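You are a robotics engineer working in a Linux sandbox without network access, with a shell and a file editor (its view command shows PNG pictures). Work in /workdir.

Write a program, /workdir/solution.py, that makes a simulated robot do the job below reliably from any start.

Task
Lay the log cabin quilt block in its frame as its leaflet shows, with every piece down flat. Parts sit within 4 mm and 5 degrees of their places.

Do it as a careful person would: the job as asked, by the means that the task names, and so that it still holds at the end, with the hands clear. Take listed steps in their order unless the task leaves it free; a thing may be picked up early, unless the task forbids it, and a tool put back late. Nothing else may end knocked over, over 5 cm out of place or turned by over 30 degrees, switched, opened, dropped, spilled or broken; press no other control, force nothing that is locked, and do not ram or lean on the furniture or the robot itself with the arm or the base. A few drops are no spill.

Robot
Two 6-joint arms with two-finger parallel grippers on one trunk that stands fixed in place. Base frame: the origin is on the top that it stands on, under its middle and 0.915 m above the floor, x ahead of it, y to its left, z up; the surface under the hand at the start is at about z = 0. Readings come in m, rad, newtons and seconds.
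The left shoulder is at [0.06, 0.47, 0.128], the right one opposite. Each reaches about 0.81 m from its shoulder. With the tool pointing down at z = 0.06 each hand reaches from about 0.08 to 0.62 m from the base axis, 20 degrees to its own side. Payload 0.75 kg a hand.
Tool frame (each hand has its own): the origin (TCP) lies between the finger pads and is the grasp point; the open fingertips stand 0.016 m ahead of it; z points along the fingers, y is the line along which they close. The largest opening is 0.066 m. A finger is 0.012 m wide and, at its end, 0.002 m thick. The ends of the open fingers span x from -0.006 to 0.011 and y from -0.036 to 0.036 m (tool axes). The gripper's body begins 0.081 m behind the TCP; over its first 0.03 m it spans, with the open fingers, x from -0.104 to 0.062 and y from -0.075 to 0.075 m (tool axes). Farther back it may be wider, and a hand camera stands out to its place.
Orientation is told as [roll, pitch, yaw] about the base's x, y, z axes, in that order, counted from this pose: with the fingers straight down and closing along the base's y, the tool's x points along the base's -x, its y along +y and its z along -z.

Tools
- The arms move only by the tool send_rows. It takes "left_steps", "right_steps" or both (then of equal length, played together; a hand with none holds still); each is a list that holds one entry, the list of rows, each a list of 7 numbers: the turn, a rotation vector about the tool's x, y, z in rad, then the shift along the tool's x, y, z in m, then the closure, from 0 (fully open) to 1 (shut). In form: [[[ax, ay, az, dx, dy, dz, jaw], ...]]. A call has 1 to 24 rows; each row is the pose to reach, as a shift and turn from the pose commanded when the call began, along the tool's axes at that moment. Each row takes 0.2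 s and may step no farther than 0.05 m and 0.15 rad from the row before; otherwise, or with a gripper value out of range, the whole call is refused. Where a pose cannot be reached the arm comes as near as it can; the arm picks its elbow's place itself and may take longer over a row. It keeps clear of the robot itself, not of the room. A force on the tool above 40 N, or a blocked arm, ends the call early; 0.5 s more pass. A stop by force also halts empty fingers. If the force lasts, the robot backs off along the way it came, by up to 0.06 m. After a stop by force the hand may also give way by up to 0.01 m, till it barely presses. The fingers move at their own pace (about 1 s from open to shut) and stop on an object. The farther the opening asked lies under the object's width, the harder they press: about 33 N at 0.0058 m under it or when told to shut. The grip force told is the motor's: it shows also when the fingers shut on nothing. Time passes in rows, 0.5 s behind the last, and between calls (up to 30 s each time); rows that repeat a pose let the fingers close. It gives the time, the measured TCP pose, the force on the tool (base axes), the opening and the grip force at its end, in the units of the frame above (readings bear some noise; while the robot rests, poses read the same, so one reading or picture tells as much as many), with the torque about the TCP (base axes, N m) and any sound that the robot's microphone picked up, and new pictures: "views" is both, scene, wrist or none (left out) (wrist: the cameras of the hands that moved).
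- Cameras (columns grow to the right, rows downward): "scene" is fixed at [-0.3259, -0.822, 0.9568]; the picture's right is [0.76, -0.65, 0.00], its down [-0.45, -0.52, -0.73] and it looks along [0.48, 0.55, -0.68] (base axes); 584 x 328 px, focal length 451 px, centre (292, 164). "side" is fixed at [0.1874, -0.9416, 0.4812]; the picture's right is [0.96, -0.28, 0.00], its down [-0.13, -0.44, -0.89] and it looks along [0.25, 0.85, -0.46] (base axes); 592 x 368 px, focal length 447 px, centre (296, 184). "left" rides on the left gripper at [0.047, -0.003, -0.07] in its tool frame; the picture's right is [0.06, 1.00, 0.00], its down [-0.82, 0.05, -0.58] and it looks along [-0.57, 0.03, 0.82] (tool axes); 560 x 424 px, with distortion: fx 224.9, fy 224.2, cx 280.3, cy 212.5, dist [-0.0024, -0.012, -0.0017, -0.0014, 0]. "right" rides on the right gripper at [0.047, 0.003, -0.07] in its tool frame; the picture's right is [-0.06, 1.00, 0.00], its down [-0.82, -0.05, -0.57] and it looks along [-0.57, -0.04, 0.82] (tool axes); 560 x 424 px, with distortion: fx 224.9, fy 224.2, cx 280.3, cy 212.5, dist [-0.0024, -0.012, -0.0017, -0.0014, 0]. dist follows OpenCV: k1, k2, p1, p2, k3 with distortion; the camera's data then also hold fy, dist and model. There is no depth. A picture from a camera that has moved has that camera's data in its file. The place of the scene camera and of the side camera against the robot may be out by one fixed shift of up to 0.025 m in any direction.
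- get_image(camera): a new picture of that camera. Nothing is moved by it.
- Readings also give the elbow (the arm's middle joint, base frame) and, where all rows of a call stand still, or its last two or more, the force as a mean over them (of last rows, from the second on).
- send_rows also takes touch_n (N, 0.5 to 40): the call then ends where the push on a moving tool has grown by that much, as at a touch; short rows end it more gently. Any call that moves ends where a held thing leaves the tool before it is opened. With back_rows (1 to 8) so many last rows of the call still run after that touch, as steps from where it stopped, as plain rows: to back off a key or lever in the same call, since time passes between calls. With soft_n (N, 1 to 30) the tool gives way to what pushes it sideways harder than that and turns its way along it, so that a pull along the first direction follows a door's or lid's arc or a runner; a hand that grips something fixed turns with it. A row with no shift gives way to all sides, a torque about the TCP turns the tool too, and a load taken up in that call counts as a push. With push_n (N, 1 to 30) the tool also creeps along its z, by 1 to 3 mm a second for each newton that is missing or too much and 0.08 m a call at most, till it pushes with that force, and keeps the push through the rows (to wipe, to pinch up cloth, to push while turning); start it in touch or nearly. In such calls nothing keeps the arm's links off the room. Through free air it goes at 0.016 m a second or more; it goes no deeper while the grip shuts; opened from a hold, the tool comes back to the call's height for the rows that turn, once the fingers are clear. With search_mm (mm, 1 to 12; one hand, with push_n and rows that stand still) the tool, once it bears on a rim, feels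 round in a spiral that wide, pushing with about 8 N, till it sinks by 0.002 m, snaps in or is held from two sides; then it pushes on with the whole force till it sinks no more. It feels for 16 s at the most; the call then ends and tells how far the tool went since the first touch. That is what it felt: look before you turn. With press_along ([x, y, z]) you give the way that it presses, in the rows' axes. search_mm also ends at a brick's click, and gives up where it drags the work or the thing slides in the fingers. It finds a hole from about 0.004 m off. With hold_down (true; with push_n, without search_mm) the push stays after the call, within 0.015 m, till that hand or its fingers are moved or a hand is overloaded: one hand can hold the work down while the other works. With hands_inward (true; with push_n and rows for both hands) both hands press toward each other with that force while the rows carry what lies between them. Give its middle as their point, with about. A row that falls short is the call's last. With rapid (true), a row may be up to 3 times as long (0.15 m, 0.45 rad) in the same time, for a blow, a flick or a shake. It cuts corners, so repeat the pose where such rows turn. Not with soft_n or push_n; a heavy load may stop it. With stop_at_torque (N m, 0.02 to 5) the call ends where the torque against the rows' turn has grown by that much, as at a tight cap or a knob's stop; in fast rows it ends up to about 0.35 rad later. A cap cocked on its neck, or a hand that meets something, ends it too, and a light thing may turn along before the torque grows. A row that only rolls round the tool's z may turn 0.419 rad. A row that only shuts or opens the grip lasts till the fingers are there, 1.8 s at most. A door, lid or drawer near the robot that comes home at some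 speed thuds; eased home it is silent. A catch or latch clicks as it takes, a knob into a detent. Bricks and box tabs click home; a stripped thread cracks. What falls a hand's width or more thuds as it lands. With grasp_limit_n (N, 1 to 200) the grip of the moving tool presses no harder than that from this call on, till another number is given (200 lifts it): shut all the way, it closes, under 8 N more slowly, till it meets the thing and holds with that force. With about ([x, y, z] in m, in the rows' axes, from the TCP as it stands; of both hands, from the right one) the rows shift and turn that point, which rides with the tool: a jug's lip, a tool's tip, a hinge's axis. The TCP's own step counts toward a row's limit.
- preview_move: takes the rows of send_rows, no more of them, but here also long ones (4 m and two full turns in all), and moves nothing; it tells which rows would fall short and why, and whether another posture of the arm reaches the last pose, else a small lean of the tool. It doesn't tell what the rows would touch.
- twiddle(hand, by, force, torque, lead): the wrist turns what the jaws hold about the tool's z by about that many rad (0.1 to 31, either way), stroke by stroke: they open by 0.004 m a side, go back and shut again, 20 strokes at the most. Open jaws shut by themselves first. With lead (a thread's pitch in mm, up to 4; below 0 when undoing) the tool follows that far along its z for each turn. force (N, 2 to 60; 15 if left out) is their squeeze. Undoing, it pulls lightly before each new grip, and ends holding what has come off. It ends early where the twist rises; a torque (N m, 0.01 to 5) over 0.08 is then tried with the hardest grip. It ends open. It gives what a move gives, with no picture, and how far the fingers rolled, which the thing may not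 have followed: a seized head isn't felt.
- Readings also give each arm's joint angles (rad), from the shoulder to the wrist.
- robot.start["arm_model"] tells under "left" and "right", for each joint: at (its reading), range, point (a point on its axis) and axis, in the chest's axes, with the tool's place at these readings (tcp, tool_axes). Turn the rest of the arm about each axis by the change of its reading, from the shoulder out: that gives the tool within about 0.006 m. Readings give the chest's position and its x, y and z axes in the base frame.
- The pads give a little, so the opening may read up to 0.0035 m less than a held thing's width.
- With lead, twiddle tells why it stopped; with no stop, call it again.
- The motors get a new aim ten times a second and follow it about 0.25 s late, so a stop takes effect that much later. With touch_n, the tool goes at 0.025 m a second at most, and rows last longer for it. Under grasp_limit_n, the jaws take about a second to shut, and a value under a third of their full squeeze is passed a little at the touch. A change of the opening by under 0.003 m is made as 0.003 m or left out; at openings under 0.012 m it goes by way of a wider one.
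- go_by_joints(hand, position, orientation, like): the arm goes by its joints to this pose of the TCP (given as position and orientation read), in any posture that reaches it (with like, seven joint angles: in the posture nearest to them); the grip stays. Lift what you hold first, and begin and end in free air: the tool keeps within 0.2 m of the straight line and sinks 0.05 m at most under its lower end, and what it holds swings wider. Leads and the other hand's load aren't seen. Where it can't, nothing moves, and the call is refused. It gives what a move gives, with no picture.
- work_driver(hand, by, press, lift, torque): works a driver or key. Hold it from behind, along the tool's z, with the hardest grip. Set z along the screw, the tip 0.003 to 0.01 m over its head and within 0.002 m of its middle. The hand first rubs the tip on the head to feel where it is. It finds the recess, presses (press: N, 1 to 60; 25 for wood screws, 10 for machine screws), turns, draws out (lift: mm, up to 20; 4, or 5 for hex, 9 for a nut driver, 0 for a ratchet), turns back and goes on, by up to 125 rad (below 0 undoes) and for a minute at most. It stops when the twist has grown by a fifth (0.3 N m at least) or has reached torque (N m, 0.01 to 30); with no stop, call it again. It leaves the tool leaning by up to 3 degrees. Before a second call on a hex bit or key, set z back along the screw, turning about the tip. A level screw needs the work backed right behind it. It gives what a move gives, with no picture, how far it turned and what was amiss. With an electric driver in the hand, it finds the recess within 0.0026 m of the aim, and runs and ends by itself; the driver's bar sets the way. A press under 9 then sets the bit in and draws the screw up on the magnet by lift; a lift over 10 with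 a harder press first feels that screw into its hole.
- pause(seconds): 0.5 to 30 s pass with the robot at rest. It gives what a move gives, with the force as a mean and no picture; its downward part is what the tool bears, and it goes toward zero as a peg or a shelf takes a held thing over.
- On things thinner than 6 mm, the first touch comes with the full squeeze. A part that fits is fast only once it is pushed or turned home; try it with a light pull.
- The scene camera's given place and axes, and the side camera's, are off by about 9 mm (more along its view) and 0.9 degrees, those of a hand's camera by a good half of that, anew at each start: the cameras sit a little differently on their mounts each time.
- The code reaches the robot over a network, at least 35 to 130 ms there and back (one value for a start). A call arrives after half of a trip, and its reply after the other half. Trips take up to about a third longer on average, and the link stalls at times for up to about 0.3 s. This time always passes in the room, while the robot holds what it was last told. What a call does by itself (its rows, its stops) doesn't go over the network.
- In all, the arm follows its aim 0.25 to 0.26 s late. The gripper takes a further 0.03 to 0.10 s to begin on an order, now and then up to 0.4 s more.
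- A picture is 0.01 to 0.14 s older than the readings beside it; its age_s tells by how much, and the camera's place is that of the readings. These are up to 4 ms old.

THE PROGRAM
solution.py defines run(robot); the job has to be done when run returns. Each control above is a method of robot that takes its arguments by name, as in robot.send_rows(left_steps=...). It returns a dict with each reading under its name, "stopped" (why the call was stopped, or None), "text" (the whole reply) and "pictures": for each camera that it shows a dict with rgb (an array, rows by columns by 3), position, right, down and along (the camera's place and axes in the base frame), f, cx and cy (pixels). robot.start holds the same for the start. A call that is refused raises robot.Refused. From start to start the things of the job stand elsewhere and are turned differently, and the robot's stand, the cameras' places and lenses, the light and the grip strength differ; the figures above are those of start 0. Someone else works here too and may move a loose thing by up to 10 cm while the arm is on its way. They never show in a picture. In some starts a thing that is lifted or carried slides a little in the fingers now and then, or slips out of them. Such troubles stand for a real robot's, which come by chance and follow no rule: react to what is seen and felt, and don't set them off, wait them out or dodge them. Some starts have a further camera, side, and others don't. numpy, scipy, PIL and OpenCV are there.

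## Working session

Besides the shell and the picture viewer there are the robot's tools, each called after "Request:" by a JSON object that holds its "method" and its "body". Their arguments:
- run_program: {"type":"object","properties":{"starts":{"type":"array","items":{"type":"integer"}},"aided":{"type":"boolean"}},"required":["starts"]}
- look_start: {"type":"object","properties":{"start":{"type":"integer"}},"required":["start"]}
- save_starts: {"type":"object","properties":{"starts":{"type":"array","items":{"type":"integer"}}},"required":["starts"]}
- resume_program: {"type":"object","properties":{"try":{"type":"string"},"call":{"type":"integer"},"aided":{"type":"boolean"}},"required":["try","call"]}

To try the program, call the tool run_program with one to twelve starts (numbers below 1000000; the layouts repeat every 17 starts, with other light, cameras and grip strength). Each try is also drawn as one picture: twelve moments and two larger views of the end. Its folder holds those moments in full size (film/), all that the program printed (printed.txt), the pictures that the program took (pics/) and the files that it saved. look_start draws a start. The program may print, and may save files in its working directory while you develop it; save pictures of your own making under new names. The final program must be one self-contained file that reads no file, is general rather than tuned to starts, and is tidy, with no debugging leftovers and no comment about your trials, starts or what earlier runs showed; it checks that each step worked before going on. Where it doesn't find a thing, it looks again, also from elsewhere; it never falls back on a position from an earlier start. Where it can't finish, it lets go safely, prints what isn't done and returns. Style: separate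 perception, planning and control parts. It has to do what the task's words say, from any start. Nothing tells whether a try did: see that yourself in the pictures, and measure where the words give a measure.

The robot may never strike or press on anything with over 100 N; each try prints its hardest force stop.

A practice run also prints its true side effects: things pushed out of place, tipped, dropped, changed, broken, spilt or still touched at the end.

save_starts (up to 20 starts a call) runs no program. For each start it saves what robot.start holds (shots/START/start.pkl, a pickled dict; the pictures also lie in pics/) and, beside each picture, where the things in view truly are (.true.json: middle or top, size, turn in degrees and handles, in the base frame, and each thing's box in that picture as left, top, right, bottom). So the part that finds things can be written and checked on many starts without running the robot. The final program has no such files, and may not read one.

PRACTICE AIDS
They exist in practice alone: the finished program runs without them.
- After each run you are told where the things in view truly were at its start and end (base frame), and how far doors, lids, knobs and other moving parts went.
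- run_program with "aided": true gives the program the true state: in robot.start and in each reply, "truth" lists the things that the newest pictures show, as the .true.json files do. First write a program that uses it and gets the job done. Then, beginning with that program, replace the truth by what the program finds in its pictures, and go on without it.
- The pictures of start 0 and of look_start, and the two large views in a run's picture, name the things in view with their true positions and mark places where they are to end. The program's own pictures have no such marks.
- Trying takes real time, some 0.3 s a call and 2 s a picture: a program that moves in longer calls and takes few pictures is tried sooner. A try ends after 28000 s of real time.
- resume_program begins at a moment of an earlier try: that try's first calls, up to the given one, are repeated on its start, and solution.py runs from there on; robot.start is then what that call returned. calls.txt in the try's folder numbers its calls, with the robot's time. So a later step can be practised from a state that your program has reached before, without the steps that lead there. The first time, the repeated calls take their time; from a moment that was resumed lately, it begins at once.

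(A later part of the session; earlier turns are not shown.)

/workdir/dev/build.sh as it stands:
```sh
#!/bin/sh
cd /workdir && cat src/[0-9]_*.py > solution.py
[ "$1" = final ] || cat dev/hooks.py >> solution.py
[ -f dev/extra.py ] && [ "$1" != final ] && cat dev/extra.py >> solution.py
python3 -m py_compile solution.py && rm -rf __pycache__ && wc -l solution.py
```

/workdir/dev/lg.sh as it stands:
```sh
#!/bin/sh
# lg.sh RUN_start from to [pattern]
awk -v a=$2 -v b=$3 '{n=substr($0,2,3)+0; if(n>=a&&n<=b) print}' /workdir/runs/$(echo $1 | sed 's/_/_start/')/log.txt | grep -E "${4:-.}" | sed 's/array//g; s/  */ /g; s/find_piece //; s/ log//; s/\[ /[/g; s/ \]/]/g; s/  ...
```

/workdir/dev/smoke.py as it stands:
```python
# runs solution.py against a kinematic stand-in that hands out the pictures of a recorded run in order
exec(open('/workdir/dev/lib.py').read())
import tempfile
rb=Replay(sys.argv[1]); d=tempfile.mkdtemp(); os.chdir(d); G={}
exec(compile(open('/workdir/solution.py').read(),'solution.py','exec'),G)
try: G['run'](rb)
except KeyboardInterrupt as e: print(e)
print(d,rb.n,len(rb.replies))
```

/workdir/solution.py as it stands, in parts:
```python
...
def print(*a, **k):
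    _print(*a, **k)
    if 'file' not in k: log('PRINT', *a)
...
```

Request:
{"method": "resume_program", "body": {"try": "028_start54", "call": 529}}

```text
start 54: the program ran to its end; ended at 1423 s after 151 calls; force stops 0; side effects: none; picture: runs/030_start54/film.png
truly, at the start (base frame, m): quilt block frame middle [0.291, -0.122, 0.012], turned -89.0 degrees; long blue log middle [0.243, 0.31, 0.013], turned 10.0 degrees; short blue log middle [0.262, 0.131, 0.013], turned 10.0 degrees; long pink log middle [0.274, 0.194, 0.013], turned 10.0 degrees; short pink log middle [0.293, 0.258, 0.013], turned 10.0 degrees; long purple log middle [0.371, -0.507, 0.017], turned -6.0 degrees; short purple log middle [0.295, -0.318, 0.017], turned -6.0 degrees; long yellow log middle [0.394, -0.389, 0.017], turned -6.0 degrees; short yellow log middle [0.269, -0.436, 0.017], turned -6.0 degrees; long green log middle [0.401, -0.45, 0.021], turned -6.0 degrees; short green log middle [0.264, -0.375, 0.021], turned -6.0 degrees; long cream log middle [0.425, -0.332, 0.021], turned -6.0 degrees; short cream log middle [0.163, 0.235, 0.021], turned 10.0 degrees; red hearth square middle [0.239, -0.493, 0.025], turned -6.0 degrees; cocoa packet middle [0.511, -0.034, 0.01], turned -98.0 degrees; short log tray middle [0.338, -0.416, 0.007], turned -96.0 degrees
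truly, at the end (base frame, m): quilt block frame middle [0.291, -0.119, 0.012], turned -89.0 degrees; long blue log middle [0.29, -0.031, 0.024], turned 1.0 degrees; short blue log middle [0.202, -0.132, 0.024], turned 91.0 degrees; long pink log middle [0.303, -0.207, 0.024], turned 1.0 degrees; short pink log middle [0.379, -0.118, 0.024], turned 91.0 degrees; long purple log middle [0.29, -0.055, 0.028], turned 1.0 degrees; short purple log middle [0.227, -0.132, 0.028], turned 91.0 degrees; long yellow log middle [0.303, -0.182, 0.028], turned 1.0 degrees; short yellow log middle [0.354, -0.117, 0.028], turned 91.0 degrees; long green log middle [0.291, -0.08, 0.032], turned 1.0 degrees; short green log middle [0.252, -0.132, 0.032], turned 91.0 degrees; long cream log middle [0.304, -0.158, 0.032], turned 1.0 degrees; short cream log middle [0.33, -0.119, 0.032], turned 91.0 degrees; red hearth square middle [0.289, -0.12, 0.036], turned 1.0 degrees; long log tray middle [0.259, 0.218, 0.007], turned -80.0 degrees; short log tray middle [0.338, -0.416, 0.007], turned -96.0 degrees
truly, parts that move: first island drawer slides from 0 (shut) to 400 (open) mm: 0 at the start, 0 to 0 on the way, 0 at the end; second island drawer slides from 0 (shut) to 400 (open) mm: 0 at the start, 0 to 0 on the way, 0 at the end
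Mishap: the short cream log does not sit well.
```

Request:
{"method": "resume_program", "body": {"try": "028_start43", "call": 596}}

```text
start 43: the program ran to its end; ended at 1370 s after 72 calls; force stops 0; side effects: none; picture: runs/031_start43/film.png
truly, at the start (base frame, m): quilt block frame middle [0.243, -0.129, 0.012], turned 7.0 degrees; long blue log middle [0.246, 0.292, 0.013], turned 1.0 degrees; short blue log middle [0.237, 0.112, 0.013], turned 1.0 degrees; long pink log middle [0.258, 0.172, 0.013], turned 1.0 degrees; short pink log middle [0.287, 0.233, 0.013], turned 1.0 degrees; long purple log middle [0.356, -0.507, 0.017], turned 3.0 degrees; short purple log middle [0.252, -0.332, 0.017], turned 3.0 degrees; long yellow log middle [0.361, -0.387, 0.017], turned 3.0 degrees; short yellow log middle [0.245, -0.452, 0.017], turned 3.0 degrees; long green log middle [0.377, -0.446, 0.021], turned 3.0 degrees; short green log middle [0.23, -0.393, 0.021], turned 3.0 degrees; long cream log middle [0.383, -0.326, 0.021], turned 3.0 degrees; short cream log middle [0.155, 0.23, 0.021], turned 1.0 degrees; red hearth square middle [0.224, -0.513, 0.025], turned 3.0 degrees; short log tray middle [0.31, -0.422, 0.007], turned -87.0 degrees; long log tray middle [0.248, 0.199, 0.007], turned -89.0 degrees
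truly, at the end (base frame, m): quilt block frame middle [0.243, -0.126, 0.012], turned 7.0 degrees; long blue log middle [0.231, -0.038, 0.024], turned 7.0 degrees; short blue log middle [0.157, -0.148, 0.024], turned 97.0 degrees; long pink log middle [0.267, -0.212, 0.024], turned 7.0 degrees; short pink log middle [0.33, -0.113, 0.024], turned 97.0 degrees; long purple log middle [0.236, -0.062, 0.028], turned 7.0 degrees; short purple log middle [0.181, -0.145, 0.028], turned 97.0 degrees; long yellow log middle [0.262, -0.188, 0.028], turned 7.0 degrees; short yellow log middle [0.306, -0.117, 0.028], turned 97.0 degrees; long green log middle [0.238, -0.087, 0.032], turned 7.0 degrees; short green log middle [0.206, -0.145, 0.032], turned 97.0 degrees; long cream log middle [0.259, -0.163, 0.032], turned 7.0 degrees; short cream log middle [0.282, -0.121, 0.032], turned 97.0 degrees; red hearth square middle [0.223, -0.51, 0.025], turned 2.0 degrees; long log tray middle [0.248, 0.199, 0.007], turned -89.0 degrees; short log tray middle [0.31, -0.42, 0.007], turned -88.0 degrees
```

```bash
cd /workdir && W=150 dev/lg.sh 030_54 0 200 "[A-Z][A-Z][A-Z]|find_anyhow" | head -90
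```

```text
[0 0] RESUME 1044 1044.1
[0 0] SEARCH short cream
[2 1048] find_anyhow e0 short cream True (([329.9, -110.8, 40.1]), ([1.2, 0.6, -86.5]), 'frame', 'END', 1)
[4 1062] find_anyhow e1 short cream True (([329.4, -110.4, 40.3]), ([0.2, 0.1, -87.3]), 'frame', 'END', 1)
[4 1062] PICK right short cream
[11 1093] TURN_OVER right short cream
[14 1099] held [0.71, 0.51] [0.7 -0.1 10.6 -1.4 0.1 -178.] SLID 1.2
[16 1104] GIVE_UP_HOLD
[18 1110] SEARCH short cream
[20 1113] find_anyhow e0 short cream True (([376.3, -506.8, 18.3]), ([-1.4, 0., 81.7]), '', 'SIDE', 2)
[22 1129] find_anyhow e1 short cream True (([376.5, -506.5, 18.1]), ([2.5, 0.3, 81.9]), '', 'SIDE', 2)
[22 1129] PICK right short cream
[29 1157] TURN_OVER right short cream
[33 1167] GIVE_UP_HOLD
[35 1172] SEARCH short cream
[37 1176] find_anyhow e0 short cream True (([375.8, -510.1, 21.3]), ([-2.8, -1., -7.2]), 3)
[39 1190] find_anyhow e1 short cream True (([376.6, -509.4, 20.9]), ([0., -0.5, -6.8]), 3)
[39 1190] PICK right short cream
[48 1215] TURN_OVER right short cream
[55 1229] GIVE_UP_HOLD
[57 1234] SEARCH short cream
[59 1238] find_anyhow e0 short cream True (([375.9, -513.7, 17.6]), ([-1.3, -0.9, -10.7]), '', 'SIDE', 4)
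[61 1248] find_anyhow e1 short cream True (([376.5, -513.4, 17.4]), ([-1.4, -0.3, -10.7]), '', 'SIDE', 4)
[61 1248] PICK right short cream
[69 1270] TURN_OVER right short cream
[73 1279] GIVE_UP_HOLD
[75 1285] SEARCH short cream
[77 1289] find_anyhow e0 short cream True (([377., -507.9, 21.6]), ([0.2, -1.2, -6.1]), 5)
[79 1299] PICK right short cream
[86 1310] INSERT right short cream
[93 1325] MISFIT along 1.8 outward [-4.9 -4.9] up [24.8 25.3]
[94 1329] PUSH_OUT right short cream
[94 1329] LET_GO
[97 1332] held [0.91] [-1.1 -0.1 4.5 -0.2 0.2 -0.7] SLID 1.4
[97 1332] MISFIT along -0.0 outward [-3.2 -3.6] up [-1. -1.7]
[99 1334] MISFIT along 0.2 outward [-0.9 -0.6] up [0.7 -1.]
[101 1337] MISFIT along 0.7 outward [-0.5 -0.8] up [-0.4 -0.4]
[103 1339] MISFIT along 0.6 outward [-0.4 -0.7] up [0.5 0.9]
[103 1339] LET_GO
[104 1340] CHECK right short cream
[106 1343] MISFIT along 1.0 outward [-0.7 -1.8] up [0.1 -0.9]
[106 1343] PRINT Mishap: the short cream does not sit well.
[106 1343] MISFIT along 1.0 outward [-0.7 -1.8] up [0.1 -0.9]
[106 1343] PICK right short cream
[113 1354] INSERT right short cream
[120 1366] MISFIT along 1.2 outward [-5.1 -4.9] up [26. 26.3]
[121 1370] PUSH_OUT right short cream
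[121 1370] LET_GO
[124 1373] held [0.89] [-0.7 -0.2 3.5 0.1 0.2 -0.6] SLID 1.3
[124 1373] MISFIT along 0.8 outward [-4.1 -4.4] up [-0.2 -1.8]
[126 1376] MISFIT along 1.2 outward [-0.6 -0.3] up [-0.4 -1.4]
[126 1376] LET_GO
[127 1378] CHECK right short cream
[129 1380] MISFIT along 0.1 outward [-0.5 -0.5] up [0. -0.4]
[129 1380] PICK right red hearth square
[136 1395] INSERT right red hearth square
[138 1399] held [0.98] [0.4 -0.1 8.1 0.1 0.2 89.9] SLID 2.9
[146 1411] MISFIT along -0.4 outward [-0.5 -0.3] up [25. 25.]
[147 1415] LET_GO
[148 1416] CHECK right red hearth square
[150 1418] MISFIT along -1.1 outward [-1. -1.4] up [-0.7 -1.1]
```

```bash
cd /workdir && dev/build.sh final && awk 'length>120{print FILENAME": "FNR": "length}' solution.py; python3 - <<'EOF'
import ast,re,collections
s=open('/workdir/solution.py').read();t=ast.parse(s)
defs=set()
for n in ast.walk(t):
    if isinstance(n,(ast.FunctionDef,ast.ClassDef)): defs.add(n.name)
    if isinstance(n,ast.Name) and isinstance(n.ctx,ast.Store) and n.id.isupper(): defs.add(n.id)
    if isinstance(n,ast.Attribute) and isinstance(n.ctx,ast.Store): defs.add(n.attr)
    if isinstance(n,ast.alias): defs.add(n.asname or n.name)
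loads=collections.Counter()
for n in ast.walk(t):
    if isinstance(n,ast.Name) and isinstance(n.ctx,ast.Load): loads[n.id]+=1
    if isinstance(n,ast.Attribute) and isinstance(n.ctx,ast.Load): loads[n.attr]+=1
print('unused',[d for d in defs if not loads[d]])
for f in ast.walk(t):
    if isinstance(f,ast.FunctionDef):
        st={n.id for n in ast.walk(f) if isinstance(n,ast.Name) and isinstance(n.ctx,ast.Store)}|{a.arg for a in f.args.args}
        ld={n.id for n in ast.walk(f) if isinstance(n,ast.Name) and isinstance(n.ctx,ast.Load)}
        u=st-ld-{'_','self'}
        if u: print(f.name,u)
EOF
cp dev/extra_drop3.py dev/extra.py && sed -i 's/+ 77)/+ 78)/' dev/extra.py && dev/build.sh && export OMP_NUM_THREADS=1 && timeout 500 python3 dev/smoke.py 026_start39 | tail -5
```

```text
1925 solution.py
unused ['__init__', 'run']
matches {'score'}
2072 solution.py
diverged at 54
/tmp/tmppztltq2u 54 384
```

Request:
{"method": "run_program", "body": {"starts": [61,62,63,64,65,66,67,68,69,70,71,72]}}

```text
start 61: the program ran to its end; ended at 1234 s after 583 calls; force stops 0; side effects: none; picture: runs/032_start61/film.png
truly, at the start (base frame, m): quilt block frame middle [0.219, -0.059, 0.012], turned -179.0 degrees; long blue log middle [0.26, 0.327, 0.013], turned -8.0 degrees; short blue log middle [0.223, 0.15, 0.013], turned -8.0 degrees; long pink log middle [0.253, 0.206, 0.013], turned -8.0 degrees; short pink log middle [0.292, 0.262, 0.013], turned -8.0 degrees; long purple log middle [0.378, -0.422, 0.017], turned 1.0 degrees; short purple log middle [0.28, -0.243, 0.017], turned 1.0 degrees; long yellow log middle [0.387, -0.302, 0.017], turned 1.0 degrees; short yellow log middle [0.268, -0.363, 0.017], turned 1.0 degrees;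 long green log middle [0.4, -0.362, 0.021], turned 1.0 degrees; short green log middle [0.256, -0.303, 0.021], turned 1.0 degrees; long cream log middle [0.411, -0.242, 0.021], turned 1.0 degrees; short cream log middle [0.161, 0.28, 0.021], turned -8.0 degrees; red hearth square middle [0.245, -0.424, 0.025], turned 1.0 degrees; short log tray middle [0.334, -0.336, 0.007], turned -89.0 degrees; jar candle middle [0.58, -0.327, 0.073], turned -90.0 degrees
truly, at the end (base frame, m): quilt block frame middle [0.219, -0.059, 0.012], turned -180.0 degrees; long blue log middle [0.219, 0.029, 0.024], turned 0.0 degrees; short blue log middle [0.131, -0.071, 0.024], turned 90.0 degrees; long pink log middle [0.233, -0.147, 0.024], turned 0.0 degrees; short pink log middle [0.307, -0.057, 0.024], turned 90.0 degrees; long purple log middle [0.219, 0.005, 0.028], turned 0.0 degrees; short purple log middle [0.155, -0.071, 0.028], turned -90.0 degrees; long yellow log middle [0.231, -0.123, 0.028], turned 0.0 degrees; short yellow log middle [0.283, -0.059, 0.028], turned 90.0 degrees; long green log middle [0.219, -0.02, 0.032], turned 0.0 degrees; short green log middle [0.18, -0.073, 0.032], turned 90.0 degrees; long cream log middle [0.231, -0.098, 0.032], turned 0.0 degrees; short cream log middle [0.258, -0.06, 0.032], turned 90.0 degrees; red hearth square middle [0.219, -0.058, 0.036], turned 0.0 degrees; long log tray middle [0.247, 0.234, 0.007], turned -98.0 degrees; short log tray middle [0.334, -0.336, 0.007], turned -89.0 degrees
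truly, parts that move: second island drawer slides from 0 (shut) to 400 (open) mm: 0 at the start, 0 to 0 on the way, 0 at the end
Mishap: forced drop.
Mishap: the long pink log is not where it was.
Mishap: forced drop.
Mishap: forced drop.
Mishap: forced drop.
Mishap: forced drop.
Mishap: forced drop.
The quilt block is laid.

start 62: the program ran to its end; ended at 422 s after 194 calls; force stops 1, the hardest at 42 N; side effects: none; picture: runs/032_start62/film.png
truly, at the start (base frame, m): quilt block frame middle [0.226, -0.076, 0.012], turned -93.0 degrees; long blue log middle [0.252, 0.3, 0.013], turned -5.0 degrees; short blue log middle [0.223, 0.122, 0.013], turned -5.0 degrees; long pink log middle [0.251, 0.18, 0.013], turned -5.0 degrees; short pink log middle [0.286, 0.237, 0.013], turned -5.0 degrees; long purple log middle [0.393, -0.462, 0.017], turned 23.0 degrees; short purple log middle [0.235, -0.333, 0.017], turned 23.0 degrees; long yellow log middle [0.356, -0.347, 0.017], turned 23.0 degrees; short yellow log middle [0.269, -0.449, 0.017], turned 23.0 degrees; long green log middle [0.391, -0.398, 0.021], turned 23.0 degrees; short green log middle [0.235, -0.398, 0.021], turned 23.0 degrees; long cream log middle [0.355, -0.282, 0.021], turned 23.0 degrees; short cream log middle [0.155, 0.249, 0.021], turned -5.0 degrees; red hearth square middle [0.271, -0.514, 0.025], turned 23.0 degrees; short log tray middle [0.32, -0.398, 0.007], turned -67.0 degrees; long log tray middle [0.243, 0.208, 0.007], turned -95.0 degrees
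truly, at the end (base frame, m): quilt block frame middle [0.226, -0.076, 0.012], turned -93.0 degrees; long blue log middle [0.23, 0.01, 0.024], turned -4.0 degrees; short blue log middle [0.192, 0.016, 0.039], turned -17.0 degrees; long pink log middle [0.258, 0.154, 0.013], turned -5.0 degrees; short pink log middle [0.287, 0.236, 0.013], turned -6.0 degrees; long purple log middle [0.393, -0.462, 0.017], turned 23.0 degrees; short purple log middle [0.235, -0.333, 0.017], turned 23.0 degrees; long yellow log middle [0.356, -0.347, 0.017], turned 23.0 degrees; short yellow log middle [0.269, -0.449, 0.017], turned 23.0 degrees; long green log middle [0.391, -0.398, 0.021], turned 23.0 degrees; short green log middle [0.235, -0.398, 0.021], turned 23.0 degrees; long cream log middle [0.355, -0.282, 0.021], turned 23.0 degrees; short cream log middle [0.157, 0.262, 0.021], turned -3.0 degrees; red hearth square middle [0.271, -0.514, 0.025], turned 23.0 degrees; long log tray middle [0.244, 0.206, 0.007], turned -95.0 degrees; short log tray middle [0.32, -0.398, 0.007], turned -67.0 degrees
truly, parts that move: first island drawer slides from 0 (shut) to 400 (open) mm: 0 at the start, 0 to 0 on the way, 0 at the end
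Mishap: forced drop.
Mishap: the left arm stopped: stopped in row 8 (left hand): the force on the tool passed its limit at 42 N (the readings are from after the stop); the commanded pose is now the measured one.
Mishap: the long blue log is not in the fingers.
Mishap: the long blue log is not in the fingers.
Mishap: the long blue log is not in the fingers.
Mishap: the short blue log is not in the fingers.
Mishap: forced drop.
Not done, as the short blue log is not to be found.  Not laid: short blue log, long pink log, short pink log, long purple log, short purple log, long yellow log, short yellow log, long green log, short green log, long cream log, short cream log, red hearth square.

start 63: the program ran to its end; ended at 1303 s after 624 calls; force stops 0; side effects: none; picture: runs/032_start63/film.png
truly, at the start (base frame, m): quilt block frame middle [0.283, -0.09, 0.012], turned -101.0 degrees; long blue log middle [0.291, 0.309, 0.013], turned -8.0 degrees; short blue log middle [0.255, 0.132, 0.013], turned -8.0 degrees; long pink log middle [0.285, 0.189, 0.013], turned -8.0 degrees; short pink log middle [0.323, 0.244, 0.013], turned -8.0 degrees; long purple log middle [0.349, -0.489, 0.017], turned -1.0 degrees; short purple log middle [0.256, -0.307, 0.017], turned -1.0 degrees; long yellow log middle [0.361, -0.369, 0.017], turned -1.0 degrees; short yellow log middle [0.241, -0.427, 0.017], turned -1.0 degrees; long green log middle [0.373, -0.429, 0.021], turned -1.0 degrees; short green log middle [0.23, -0.367, 0.021], turned -1.0 degrees; long cream log middle [0.387, -0.309, 0.021], turned -1.0 degrees; short cream log middle [0.192, 0.262, 0.021], turned -8.0 degrees; red hearth square middle [0.216, -0.487, 0.025], turned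 -1.0 degrees; sugar packet middle [0.52, 0.031, 0.01], turned -98.0 degrees; long log tray middle [0.279, 0.217, 0.007], turned -98.0 degrees
truly, at the end (base frame, m): quilt block frame middle [0.284, -0.09, 0.012], turned -101.0 degrees; long blue log middle [0.301, -0.003, 0.024], turned -11.0 degrees; short blue log middle [0.194, -0.085, 0.024], turned 79.0 degrees; long pink log middle [0.278, -0.179, 0.024], turned -11.0 degrees; short pink log middle [0.37, -0.106, 0.024], turned 79.0 degrees; long purple log middle [0.296, -0.027, 0.028], turned -11.0 degrees; short purple log middle [0.219, -0.088, 0.028], turned 79.0 degrees; long yellow log middle [0.283, -0.155, 0.028], turned -11.0 degrees; short yellow log middle [0.346, -0.101, 0.028], turned 79.0 degrees; long green log middle [0.29, -0.051, 0.032], turned -11.0 degrees; short green log middle [0.243, -0.094, 0.032], turned 79.0 degrees; long cream log middle [0.288, -0.13, 0.032], turned -11.0 degrees; short cream log middle [0.321, -0.099, 0.032], turned 78.0 degrees; red hearth square middle [0.283, -0.089, 0.036], turned -11.0 degrees; short log tray middle [0.307, -0.401, 0.007], turned -91.0 degrees; long log tray middle [0.279, 0.217, 0.007], turned -98.0 degrees
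truly, parts that move: second island drawer slides from 0 (shut) to 400 (open) mm: 0 at the start, 0 to 0 on the way, 0 at the end
Mishap: an end of the long blue log is caught on the wall.
Mishap: forced drop.
Mishap: forced drop.
Mishap: forced drop.
Mishap: forced drop.
Mishap: forced drop.
Mishap: the right arm stopped: stopped in row 8 (right hand): the held thing left the tool; the commanded pose is now the measured one.
The quilt block is laid.

start 64: the program ran to its end; ended at 1036 s after 527 calls; force stops 0; side effects: none; picture: runs/032_start64/film.png
truly, at the start (base frame, m): quilt block frame middle [0.294, -0.08, 0.012], turned -92.0 degrees; long blue log middle [0.26, 0.294, 0.013], turned 7.0 degrees; short blue log middle [0.269, 0.114, 0.013], turned 7.0 degrees; long pink log middle [0.284, 0.176, 0.013], turned 7.0 degrees; short pink log middle [0.307, 0.239, 0.013], turned 7.0 degrees; long purple log middle [0.345, -0.452, 0.017], turned 1.0 degrees; short purple log middle [0.244, -0.274, 0.017], turned 1.0 degrees; long yellow log middle [0.352, -0.332, 0.017], turned 1.0 degrees; short yellow log middle [0.234, -0.395, 0.017], turned 1.0 degrees; long green log middle [0.366, -0.391, 0.021], turned 1.0 degrees; short green log middle [0.221, -0.335, 0.021], turned 1.0 degrees; long cream log middle [0.375, -0.271, 0.021], turned 1.0 degrees; short cream log middle [0.176, 0.224, 0.021], turned 7.0 degrees; red hearth square middle [0.212, -0.455, 0.025], turned 1.0 degrees; short log tray middle [0.3, -0.366, 0.007], turned -89.0 degrees; jar candle middle [0.58, -0.377, 0.073], turned -90.0 degrees
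truly, at the end (base frame, m): quilt block frame middle [0.293, -0.08, 0.012], turned -92.0 degrees; long blue log middle [0.296, 0.008, 0.024], turned -2.0 degrees; short blue log middle [0.205, -0.089, 0.024], turned 88.0 degrees; long pink log middle [0.302, -0.169, 0.024], turned -2.0 degrees; short pink log middle [0.381, -0.082, 0.024], turned 88.0 degrees; long purple log middle [0.296, -0.016, 0.028], turned -2.0 degrees; short purple log middle [0.229, -0.091, 0.028], turned 88.0 degrees; long yellow log middle [0.302, -0.144, 0.028], turned -2.0 degrees; short yellow log middle [0.357, -0.083, 0.028], turned 88.0 degrees; long green log middle [0.294, -0.043, 0.032], turned -2.0 degrees; short green log middle [0.255, -0.092, 0.032], turned 87.0 degrees; long cream log middle [0.304, -0.12, 0.032], turned -2.0 degrees; short cream log middle [0.332, -0.082, 0.032], turned 88.0 degrees; red hearth square middle [0.294, -0.08, 0.036], turned -2.0 degrees; long log tray middle [0.271, 0.202, 0.007], turned -83.0 degrees; short log tray middle [0.3, -0.366, 0.007], turned -89.0 degrees
truly, parts that move: first island drawer slides from 0 (shut) to 400 (open) mm: 0 at the start, 0 to 0 on the way, 0 at the end; second island drawer slides from 0 (shut) to 400 (open) mm: 0 at the start, 0 to 0 on the way, 0 at the end
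Mishap: an end of the long blue log is caught on the wall.
Mishap: forced drop.
Mishap: forced drop.
Mishap: forced drop.
Mishap: forced drop.
Mishap: forced drop.
Mishap: forced drop.
The quilt block is laid.

start 65: the program ran to its end; ended at 829 s after 413 calls; force stops 0; side effects: none; picture: runs/032_start65/film.png
truly, at the start (base frame, m): quilt block frame middle [0.247, -0.1, 0.012], turned 169.0 degrees; long blue log middle [0.255, 0.301, 0.013], turned -11.0 degrees; short blue log middle [0.21, 0.127, 0.013], turned -11.0 degrees; long pink log middle [0.243, 0.182, 0.013], turned -11.0 degrees; short pink log middle [0.283, 0.235, 0.013], turned -11.0 degrees; long purple log middle [0.382, -0.486, 0.017], turned 7.0 degrees; short purple log middle [0.265, -0.319, 0.017], turned 7.0 degrees; long yellow log middle [0.377, -0.365, 0.017], turned 7.0 degrees; short yellow log middle [0.266, -0.439, 0.017], turned 7.0 degrees; long green log middle [0.397, -0.423, 0.021], turned 7.0 degrees; short green log middle [0.247, -0.381, 0.021], turned 7.0 degrees; long cream log middle [0.395, -0.303, 0.021], turned 7.0 degrees; short cream log middle [0.154, 0.26, 0.021], turned -11.0 degrees; red hearth square middle [0.25, -0.502, 0.025], turned 7.0 degrees; sugar packet middle [0.52, 0.031, 0.01], turned -98.0 degrees; cocoa packet middle [0.511, -0.034, 0.01], turned -98.0 degrees
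truly, at the end (base frame, m): quilt block frame middle [0.247, -0.099, 0.012], turned 169.0 degrees; long blue log middle [0.264, -0.012, 0.024], turned -11.0 degrees; short blue log middle [0.158, -0.095, 0.024], turned 79.0 degrees; long pink log middle [0.243, -0.188, 0.024], turned -11.0 degrees; short pink log middle [0.334, -0.116, 0.024], turned 79.0 degrees; long purple log middle [0.26, -0.037, 0.028], turned -11.0 degrees; short purple log middle [0.182, -0.098, 0.028], turned 79.0 degrees; long yellow log middle [0.247, -0.164, 0.028], turned -11.0 degrees; short yellow log middle [0.31, -0.112, 0.028], turned 79.0 degrees; long green log middle [0.256, -0.061, 0.032], turned -11.0 degrees; short green log middle [0.207, -0.104, 0.032], turned 79.0 degrees; long cream log middle [0.251, -0.14, 0.032], turned -11.0 degrees; short cream log middle [0.161, 0.255, 0.03], turned -33.0 degrees; red hearth square middle [0.25, -0.502, 0.025], turned 7.0 degrees; long log tray middle [0.238, 0.21, 0.007], turned -101.0 degrees; short log tray middle [0.329, -0.405, 0.007], turned -83.0 degrees
truly, parts that move: first island drawer slides from 0 (shut) to 400 (open) mm: 0 at the start, 0 to 0 on the way, 0 at the end; second island drawer slides from 0 (shut) to 400 (open) mm: 0 at the start, 0 to 0 on the way, 0 at the end
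Mishap: forced drop.
Mishap: forced drop.
Mishap: forced drop.
Not done, as the short cream log is not to be found.  Not laid: short cream log, red hearth square.

start 66: the program ran to its end; ended at 1408 s after 675 calls; force stops 0; side effects: none; picture: runs/032_start66/film.png
truly, at the start (base frame, m): quilt block frame middle [0.244, -0.08, 0.012], turned -86.0 degrees; long blue log middle [0.241, 0.316, 0.013], turned 2.0 degrees; short blue log middle [0.235, 0.135, 0.013], turned 2.0 degrees; long pink log middle [0.255, 0.196, 0.013], turned 2.0 degrees; short pink log middle [0.283, 0.257, 0.013], turned 2.0 degrees; long purple log middle [0.394, -0.442, 0.017], turned 1.0 degrees; short purple log middle [0.296, -0.262, 0.017], turned 1.0 degrees; long yellow log middle [0.402, -0.321, 0.017], turned 1.0 degrees; short yellow log middle [0.284, -0.383, 0.017], turned 1.0 degrees; long green log middle [0.416, -0.381, 0.021], turned 1.0 degrees; short green log middle [0.271, -0.323, 0.021], turned 1.0 degrees; long cream log middle [0.427, -0.261, 0.021], turned 1.0 degrees; short cream log middle [0.151, 0.252, 0.021], turned 2.0 degrees; red hearth square middle [0.261, -0.443, 0.025], turned 1.0 degrees; short log tray middle [0.35, -0.355, 0.007], turned -89.0 degrees; jar candle middle [0.58, -0.377, 0.073], turned -90.0 degrees
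truly, at the end (base frame, m): quilt block frame middle [0.244, -0.064, 0.012], turned -85.0 degrees; long blue log middle [0.236, 0.024, 0.024], turned 5.0 degrees; short blue log middle [0.157, -0.084, 0.024], turned 95.0 degrees; long pink log middle [0.264, -0.15, 0.024], turned 5.0 degrees; short pink log middle [0.332, -0.056, 0.024], turned 95.0 degrees; long purple log middle [0.239, 0.0, 0.028], turned 5.0 degrees; short purple log middle [0.182, -0.082, 0.028], turned 95.0 degrees; long yellow log middle [0.261, -0.126, 0.028], turned 5.0 degrees; short yellow log middle [0.307, -0.059, 0.028], turned 95.0 degrees; long green log middle [0.241, -0.025, 0.032], turned 5.0 degrees; short green log middle [0.206, -0.08, 0.032], turned 95.0 degrees; long cream log middle [0.259, -0.102, 0.032], turned 5.0 degrees; short cream log middle [0.283, -0.06, 0.032], turned 95.0 degrees; red hearth square middle [0.242, -0.065, 0.036], turned 5.0 degrees; long log tray middle [0.244, 0.223, 0.007], turned -88.0 degrees; short log tray middle [0.35, -0.355, 0.007], turned -89.0 degrees
Mishap: forced drop.
Mishap: forced drop.
Mishap: forced drop.
Mishap: the long purple log is not in the fingers.
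Mishap: forced drop.
Mishap: forced drop.
Mishap: forced drop.
Mishap: the short green log is not in the fingers.
Mishap: forced drop.
The quilt block is laid.

start 67: the program ran to its end; ended at 369 s after 170 calls; force stops 0; side effects: none; picture: runs/032_start67/film.png
truly, at the start (base frame, m): quilt block frame middle [0.217, -0.081, 0.012], turned -99.0 degrees; long blue log middle [0.232, 0.321, 0.013], turned 14.0 degrees; short blue log middle [0.264, 0.143, 0.013], turned 14.0 degrees; long pink log middle [0.271, 0.207, 0.013], turned 14.0 degrees; short pink log middle [0.286, 0.272, 0.013], turned 14.0 degrees; long purple log middle [0.385, -0.48, 0.017], turned 8.0 degrees; short purple log middle [0.264, -0.316, 0.017], turned 8.0 degrees; long yellow log middle [0.378, -0.36, 0.017], turned 8.0 degrees; short yellow log middle [0.269, -0.436, 0.017], turned 8.0 degrees; long green log middle [0.399, -0.417, 0.021], turned 8.0 degrees; short green log middle [0.248, -0.379, 0.021], turned 8.0 degrees; long cream log middle [0.394, -0.297, 0.021], turned 8.0 degrees; short cream log middle [0.157, 0.241, 0.021], turned 14.0 degrees; red hearth square middle [0.254, -0.499, 0.025], turned 8.0 degrees; sugar packet middle [0.52, 0.031, 0.01], turned -98.0 degrees; cocoa packet middle [0.511, -0.034, 0.01], turned -98.0 degrees
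truly, at the end (base frame, m): quilt block frame middle [0.214, -0.099, 0.012], turned -98.0 degrees; long blue log middle [0.224, -0.012, 0.027], turned -8.0 degrees; short blue log middle [0.238, 0.042, 0.008], turned -8.0 degrees; long pink log middle [0.271, 0.207, 0.013], turned 14.0 degrees; short pink log middle [0.286, 0.272, 0.013], turned 14.0 degrees; long purple log middle [0.385, -0.48, 0.017], turned 8.0 degrees; short purple log middle [0.264, -0.316, 0.017], turned 8.0 degrees; long yellow log middle [0.378, -0.36, 0.017], turned 8.0 degrees; short yellow log middle [0.269, -0.436, 0.017], turned 8.0 degrees; long green log middle [0.399, -0.417, 0.021], turned 8.0 degrees; short green log middle [0.248, -0.379, 0.021], turned 8.0 degrees; long cream log middle [0.394, -0.297, 0.021], turned 8.0 degrees; short cream log middle [0.157, 0.241, 0.021], turned 14.0 degrees; red hearth square middle [0.254, -0.499, 0.025], turned 8.0 degrees; long log tray middle [0.255, 0.231, 0.007], turned -76.0 degrees; short log tray middle [0.33, -0.4, 0.007], turned -82.0 degrees
Mishap: forced drop.
Mishap: the short blue log is not in the fingers.
Mishap: the short blue log is not in the fingers.
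Mishap: the short blue log is not in the fingers.
Mishap: the frame is not where it was.
Mishap: an end of the short blue log is caught on the wall.
Mishap: an end of the short blue log is caught on the wall.
Mishap: an end of the short blue log is caught on the wall.
Not done, as an end of the short blue log is caught on the wall.  Not laid: short blue log, long pink log, short pink log, long purple log, short purple log, long yellow log, short yellow log, long green log, short green log, long cream log, short cream log, red hearth square.

start 68: the program ran to its end; ended at 1070 s after 544 calls; force stops 0; side effects: none; picture: runs/032_start68/film.png
truly, at the start (base frame, m): quilt block frame middle [0.255, -0.1, 0.012], turned -1.0 degrees; long blue log middle [0.259, 0.295, 0.013], turned 1.0 degrees; short blue log middle [0.251, 0.114, 0.013], turned 1.0 degrees; long pink log middle [0.272, 0.175, 0.013], turned 1.0 degrees; short pink log middle [0.3, 0.235, 0.013], turned 1.0 degrees; long purple log middle [0.372, -0.479, 0.017], turned 7.0 degrees; short purple log middle [0.255, -0.312, 0.017], turned 7.0 degrees; long yellow log middle [0.367, -0.359, 0.017], turned 7.0 degrees; short yellow log middle [0.256, -0.433, 0.017], turned 7.0 degrees; long green log middle [0.387, -0.417, 0.021], turned 7.0 degrees; short green log middle [0.237, -0.375, 0.021], turned 7.0 degrees; long cream log middle [0.385, -0.297, 0.021], turned 7.0 degrees; short cream log middle [0.168, 0.233, 0.021], turned 1.0 degrees; red hearth square middle [0.24, -0.495, 0.025], turned 7.0 degrees; long log tray middle [0.261, 0.202, 0.007], turned -89.0 degrees; cocoa packet middle [0.511, -0.034, 0.01], turned -98.0 degrees
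truly, at the end (base frame, m): quilt block frame middle [0.255, -0.099, 0.012], turned -1.0 degrees; long blue log middle [0.258, -0.011, 0.024], turned -1.0 degrees; short blue log middle [0.167, -0.11, 0.024], turned 89.0 degrees; long pink log middle [0.264, -0.188, 0.024], turned -1.0 degrees; short pink log middle [0.343, -0.101, 0.024], turned 89.0 degrees; long purple log middle [0.257, -0.036, 0.028], turned -1.0 degrees; short purple log middle [0.191, -0.112, 0.028], turned 89.0 degrees; long yellow log middle [0.264, -0.163, 0.028], turned -1.0 degrees; short yellow log middle [0.319, -0.101, 0.028], turned 89.0 degrees; long green log middle [0.256, -0.06, 0.032], turned -1.0 degrees; short green log middle [0.216, -0.112, 0.032], turned 89.0 degrees; long cream log middle [0.267, -0.139, 0.032], turned -1.0 degrees; short cream log middle [0.294, -0.101, 0.032], turned 89.0 degrees; red hearth square middle [0.253, -0.1, 0.036], turned -1.0 degrees; long log tray middle [0.261, 0.202, 0.007], turned -89.0 degrees; short log tray middle [0.319, -0.398, 0.007], turned -83.0 degrees
truly, parts that move: first island drawer slides from 0 (shut) to 400 (open) mm: 0 at the start, 0 to 0 on the way, 0 at the end; second island drawer slides from 0 (shut) to 400 (open) mm: 0 at the start, 0 to 0 on the way, 0 at the end
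Mishap: forced drop.
Mishap: forced drop.
Mishap: forced drop.
Mishap: forced drop.
Mishap: forced drop.
The quilt block is laid.

start 69: the program ran to its end; ended at 1215 s after 591 calls; force stops 0; side effects: none; picture: runs/032_start69/film.png
truly, at the start (base frame, m): quilt block frame middle [0.287, -0.096, 0.012], turned -9.0 degrees; long blue log middle [0.243, 0.298, 0.013], turned 1.0 degrees; short blue log middle [0.236, 0.118, 0.013], turned 1.0 degrees; long pink log middle [0.256, 0.178, 0.013], turned 1.0 degrees; short pink log middle [0.285, 0.239, 0.013], turned 1.0 degrees; long purple log middle [0.374, -0.503, 0.017], turned -1.0 degrees; short purple log middle [0.282, -0.322, 0.017], turned -1.0 degrees; long yellow log middle [0.387, -0.384, 0.017], turned -1.0 degrees; short yellow log middle [0.266, -0.441, 0.017], turned -1.0 degrees; long green log middle [0.398, -0.444, 0.021], turned -1.0 degrees; short green log middle [0.256, -0.381, 0.021], turned -1.0 degrees; long cream log middle [0.413, -0.324, 0.021], turned -1.0 degrees; short cream log middle [0.153, 0.236, 0.021], turned 1.0 degrees; red hearth square middle [0.241, -0.501, 0.025], turned -1.0 degrees; long log tray middle [0.245, 0.205, 0.007], turned -89.0 degrees; cocoa packet middle [0.511, -0.034, 0.01], turned -98.0 degrees
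truly, at the end (base frame, m): quilt block frame middle [0.287, -0.095, 0.012], turned -9.0 degrees; long blue log middle [0.301, -0.008, 0.024], turned -9.0 degrees; short blue log middle [0.198, -0.093, 0.024], turned 81.0 degrees; long pink log middle [0.286, -0.184, 0.024], turned -9.0 degrees; short pink log middle [0.374, -0.109, 0.024], turned 81.0 degrees; long purple log middle [0.297, -0.032, 0.028], turned -9.0 degrees; short purple log middle [0.222, -0.099, 0.028], turned 81.0 degrees; long yellow log middle [0.289, -0.16, 0.028], turned -9.0 degrees; short yellow log middle [0.35, -0.105, 0.028], turned 81.0 degrees; long green log middle [0.293, -0.056, 0.032], turned -9.0 degrees; short green log middle [0.246, -0.103, 0.032], turned 81.0 degrees; long cream log middle [0.291, -0.136, 0.032], turned -9.0 degrees; short cream log middle [0.326, -0.101, 0.032], turned 81.0 degrees; red hearth square middle [0.286, -0.096, 0.036], turned -9.0 degrees; long log tray middle [0.245, 0.205, 0.007], turned -89.0 degrees; short log tray middle [0.333, -0.415, 0.007], turned -91.0 degrees
truly, parts that move: first island drawer slides from 0 (shut) to 400 (open) mm: 0 at the start, 0 to 0 on the way, 0 at the end; second island drawer slides from 0 (shut) to 400 (open) mm: 0 at the start, 0 to 0 on the way, 0 at the end
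Mishap: the short blue log is not where it was.
Mishap: forced drop.
Mishap: forced drop.
Mishap: forced drop.
Mishap: forced drop.
Mishap: forced drop.
Mishap: the right arm stopped: stopped in row 8 (right hand): the held thing left the tool; the commanded pose is now the measured one.
Mishap: forced drop.
Mishap: forced drop.
The quilt block is laid.

start 70: the program ran to its end; ended at 1118 s after 547 calls; force stops 0; side effects: none; picture: runs/032_start70/film.png
truly, at the start (base frame, m): quilt block frame middle [0.213, -0.119, 0.012], turned -88.0 degrees; long blue log middle [0.255, 0.303, 0.013], turned -10.0 degrees; short blue log middle [0.21, 0.129, 0.013], turned -10.0 degrees; long pink log middle [0.243, 0.184, 0.013], turned -10.0 degrees; short pink log middle [0.283, 0.237, 0.013], turned -10.0 degrees; long purple log middle [0.366, -0.49, 0.017], turned 11.0 degrees; short purple log middle [0.236, -0.333, 0.017], turned 11.0 degrees; long yellow log middle [0.352, -0.37, 0.017], turned 11.0 degrees; short yellow log middle [0.247, -0.453, 0.017], turned 11.0 degrees; long green log middle [0.376, -0.426, 0.021], turned 11.0 degrees; short green log middle [0.223, -0.396, 0.021], turned 11.0 degrees; long cream log middle [0.364, -0.306, 0.021], turned 11.0 degrees; short cream log middle [0.153, 0.261, 0.021], turned -10.0 degrees; red hearth square middle [0.235, -0.516, 0.025], turned 11.0 degrees; short log tray middle [0.306, -0.413, 0.007], turned -79.0 degrees; jar candle middle [0.58, -0.377, 0.073], turned -90.0 degrees
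truly, at the end (base frame, m): quilt block frame middle [0.213, -0.117, 0.012], turned -88.0 degrees; long blue log middle [0.21, -0.029, 0.024], turned 2.0 degrees; short blue log middle [0.125, -0.133, 0.024], turned 92.0 degrees; long pink log middle [0.229, -0.205, 0.024], turned 2.0 degrees; short pink log middle [0.301, -0.113, 0.024], turned 92.0 degrees; long purple log middle [0.21, -0.054, 0.028], turned 2.0 degrees; short purple log middle [0.15, -0.132, 0.028], turned 92.0 degrees; long yellow log middle [0.227, -0.18, 0.028], turned 2.0 degrees; short yellow log middle [0.277, -0.114, 0.028], turned 92.0 degrees; long green log middle [0.213, -0.078, 0.032], turned 2.0 degrees; short green log middle [0.174, -0.13, 0.032], turned 92.0 degrees; long cream log middle [0.227, -0.156, 0.032], turned 2.0 degrees; short cream log middle [0.252, -0.115, 0.032], turned 92.0 degrees; red hearth square middle [0.212, -0.117, 0.036], turned 1.0 degrees; long log tray middle [0.238, 0.212, 0.007], turned -100.0 degrees; short log tray middle [0.306, -0.413, 0.007], turned -79.0 degrees
truly, parts that move: second island drawer slides from 0 (shut) to 400 (open) mm: 0 at the start, 0 to 0 on the way, 0 at the end
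Mishap: the long blue log is not where it was.
Mishap: forced drop.
Mishap: forced drop.
Mishap: forced drop.
Mishap: the left arm stopped: stopped in row 8 (left hand): the held thing left the tool; the commanded pose is now the measured one.
Mishap: forced drop.
Mishap: forced drop.
The quilt block is laid.

start 71: the program ran to its end; ended at 971 s after 498 calls; force stops 0; side effects: none; picture: runs/032_start71/film.png
truly, at the start (base frame, m): quilt block frame middle [0.291, -0.122, 0.012], turned -89.0 degrees; long blue log middle [0.243, 0.31, 0.013], turned 10.0 degrees; short blue log middle [0.262, 0.131, 0.013], turned 10.0 degrees; long pink log middle [0.274, 0.194, 0.013], turned 10.0 degrees; short pink log middle [0.293, 0.258, 0.013], turned 10.0 degrees; long purple log middle [0.371, -0.507, 0.017], turned -6.0 degrees; short purple log middle [0.295, -0.318, 0.017], turned -6.0 degrees; long yellow log middle [0.394, -0.389, 0.017], turned -6.0 degrees; short yellow log middle [0.269, -0.436, 0.017], turned -6.0 degrees; long green log middle [0.401, -0.45, 0.021], turned -6.0 degrees; short green log middle [0.264, -0.375, 0.021], turned -6.0 degrees; long cream log middle [0.425, -0.332, 0.021], turned -6.0 degrees; short cream log middle [0.163, 0.235, 0.021], turned 10.0 degrees; red hearth square middle [0.239, -0.493, 0.025], turned -6.0 degrees; cocoa packet middle [0.511, -0.034, 0.01], turned -98.0 degrees; long log tray middle [0.259, 0.218, 0.007], turned -80.0 degrees
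truly, at the end (base frame, m): quilt block frame middle [0.291, -0.122, 0.012], turned -89.0 degrees; long blue log middle [0.29, -0.034, 0.024], turned 1.0 degrees; short blue log middle [0.203, -0.136, 0.024], turned 91.0 degrees; long pink log middle [0.306, -0.21, 0.024], turned 1.0 degrees; short pink log middle [0.379, -0.12, 0.024], turned 91.0 degrees; long purple log middle [0.291, -0.058, 0.028], turned 1.0 degrees; short purple log middle [0.228, -0.136, 0.028], turned 91.0 degrees; long yellow log middle [0.304, -0.186, 0.028], turned 1.0 degrees; short yellow log middle [0.355, -0.121, 0.028], turned 91.0 degrees; long green log middle [0.29, -0.083, 0.032], turned 1.0 degrees; short green log middle [0.252, -0.136, 0.032], turned 91.0 degrees; long cream log middle [0.304, -0.161, 0.032], turned 1.0 degrees; short cream log middle [0.33, -0.122, 0.032], turned 91.0 degrees; red hearth square middle [0.291, -0.122, 0.036], turned 1.0 degrees; long log tray middle [0.259, 0.219, 0.007], turned -80.0 degrees; short log tray middle [0.338, -0.416, 0.007], turned -96.0 degrees
truly, parts that move: first island drawer slides from 0 (shut) to 400 (open) mm: 0 at the start, 0 to 0 on the way, 0 at the end; second island drawer slides from 0 (shut) to 400 (open) mm: 0 at the start, 0 to 0 on the way, 0 at the end
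Mishap: forced drop.
Mishap: forced drop.
Mishap: forced drop.
Mishap: forced drop.
Mishap: forced drop.
Mishap: forced drop.
The quilt block is laid.

start 72: the program ran to its end; ended at 615 s after 274 calls; force stops 3, the hardest at 61 N; side effects: none; picture: runs/032_start72/film.png
truly, at the start (base frame, m): quilt block frame middle [0.244, -0.083, 0.012], turned -96.0 degrees; long blue log middle [0.267, 0.321, 0.013], turned 0.0 degrees; short blue log middle [0.256, 0.141, 0.013], turned 0.0 degrees; long pink log middle [0.278, 0.201, 0.013], turned 0.0 degrees; short pink log middle [0.308, 0.261, 0.013], turned 0.0 degrees; long purple log middle [0.383, -0.482, 0.017], turned 10.0 degrees; short purple log middle [0.258, -0.321, 0.017], turned 10.0 degrees; long yellow log middle [0.373, -0.362, 0.017], turned 10.0 degrees; short yellow log middle [0.266, -0.442, 0.017], turned 10.0 degrees; long green log middle [0.396, -0.419, 0.021], turned 10.0 degrees; short green log middle [0.244, -0.384, 0.021], turned 10.0 degrees; long cream log middle [0.387, -0.299, 0.021], turned 10.0 degrees; short cream log middle [0.176, 0.26, 0.021], turned 0.0 degrees; red hearth square middle [0.252, -0.505, 0.025], turned 10.0 degrees; sugar packet middle [0.52, 0.031, 0.01], turned -98.0 degrees; mint tea packet middle [0.529, 0.1, 0.01], turned -98.0 degrees
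truly, at the end (base frame, m): quilt block frame middle [0.244, -0.083, 0.012], turned -97.0 degrees; long blue log middle [0.255, 0.005, 0.024], turned -7.0 degrees; short blue log middle [0.155, -0.084, 0.024], turned 83.0 degrees; long pink log middle [0.247, -0.172, 0.024], turned -7.0 degrees; short pink log middle [0.332, -0.093, 0.024], turned 83.0 degrees; long purple log middle [0.355, -0.402, 0.017], turned 10.0 degrees; short purple log middle [0.258, -0.321, 0.017], turned 10.0 degrees; long yellow log middle [0.373, -0.361, 0.017], turned 10.0 degrees; short yellow log middle [0.266, -0.442, 0.017], turned 9.0 degrees; long green log middle [0.397, -0.419, 0.021], turned 10.0 degrees; short green log middle [0.244, -0.382, 0.021], turned 13.0 degrees; long cream log middle [0.388, -0.299, 0.021], turned 10.0 degrees; short cream log middle [0.176, 0.26, 0.021], turned 0.0 degrees; red hearth square middle [0.252, -0.505, 0.025], turned 10.0 degrees; long log tray middle [0.268, 0.228, 0.007], turned -90.0 degrees; short log tray middle [0.326, -0.404, 0.007], turned -80.0 degrees
truly, parts that move: first island drawer slides from 0 (shut) to 400 (open) mm: 0 at the start, 0 to 0 on the way, 0 at the end; second island drawer slides from 0 (shut) to 400 (open) mm: 0 at the start, 0 to 0 on the way, 0 at the end
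Mishap: forced drop.
Mishap: forced drop.
Mishap: the right arm stopped: stopped in row 9 (right hand): the held thing left the tool; the commanded pose is now the measured one.
Mishap: forced drop.
Mishap: the right arm stopped: stopped in row 6 (right hand): the force on the tool passed its limit at 61 N (the readings are from after the stop); the commanded pose is now the measured one.
Mishap: the long purple log is not where it was.
Mishap: the long purple log is not where it was.
Mishap: the long purple log is not where it was.
Mishap: the right arm stopped: stopped in row 6 (right hand): the force on the tool passed its limit at 60 N (the readings are from after the stop); the commanded pose is now the measured one.
Mishap: the right arm stopped: stopped in row 6 (right hand): the force on the tool passed its limit at 60 N (the readings are from after the stop); the commanded pose is now the measured one.
Not done, as the right arm stopped: stopped in row 6 (right hand): the force on the tool passed its limit at 60 N (the readings are from after the stop); the commanded pose is now the measured one.  Not laid: long purple log, short purple log, long yellow log, short yellow log, long green log, short green log, long cream log, short cream log, red hearth square.
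```

```bash
cd /workdir && export OMP_NUM_THREADS=1 && cp -r src dev/src_032 && (timeout 560 python3 dev/snap.py 032_start62 032_start67 032_start72 & timeout 560 python3 dev/snap.py 032_start65; wait); grep -n "FORCED\|PRINT\|SEARCH" runs/032_start72/log.txt | cut -c1-120
```

```text
032_start65 413 413 282
032_start62 194 194 114
032_start67 170 170 94
032_start72 274 274 174
37:[ 27    54] FORCED DROP mid long blue log
39:[ 30    57] PRINT Mishap: forced drop.
41:[ 32    59] SEARCH long blue log
90:[ 63   133] SEARCH short blue log
157:[109   216] FORCED DROP roll long pink log
159:[112   220] PRINT Mishap: forced drop.
161:[114   223] SEARCH long pink log
223:[154   292] SEARCH short pink log
288:[201   380] PRINT Mishap: the right arm stopped: stopped in row 9 (right hand): the held thing left the tool; the co
290:[203   382] SEARCH long purple log
305:[214   409] FORCED DROP mid long purple log
307:[217   414] PRINT Mishap: forced drop.
309:[219   416] SEARCH long purple log
323:[229   442] PRINT Mishap: the right arm stopped: stopped in row 6 (right hand): the force on the tool passed its lim
324:[231   446] SEARCH long purple log
336:[237   468] PRINT Mishap: the long purple log is not where it was.
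337:[237   468] SEARCH long purple log
350:[243   498] PRINT Mishap: the long purple log is not where it was.
351:[243   498] SEARCH long purple log
363:[249   526] PRINT Mishap: the long purple log is not where it was.
364:[249   526] SEARCH long purple log
381:[259   568] PRINT Mishap: the right arm stopped: stopped in row 6 (right hand): the force on the tool passed its lim
382:[261   571] SEARCH long purple log
399:[271   609] PRINT Mishap: the right arm stopped: stopped in row 6 (right hand): the force on the tool passed its lim
400:[271   609] PRINT Not done, as the right arm stopped: stopped in row 6 (right hand): the force on the tool passed it
```

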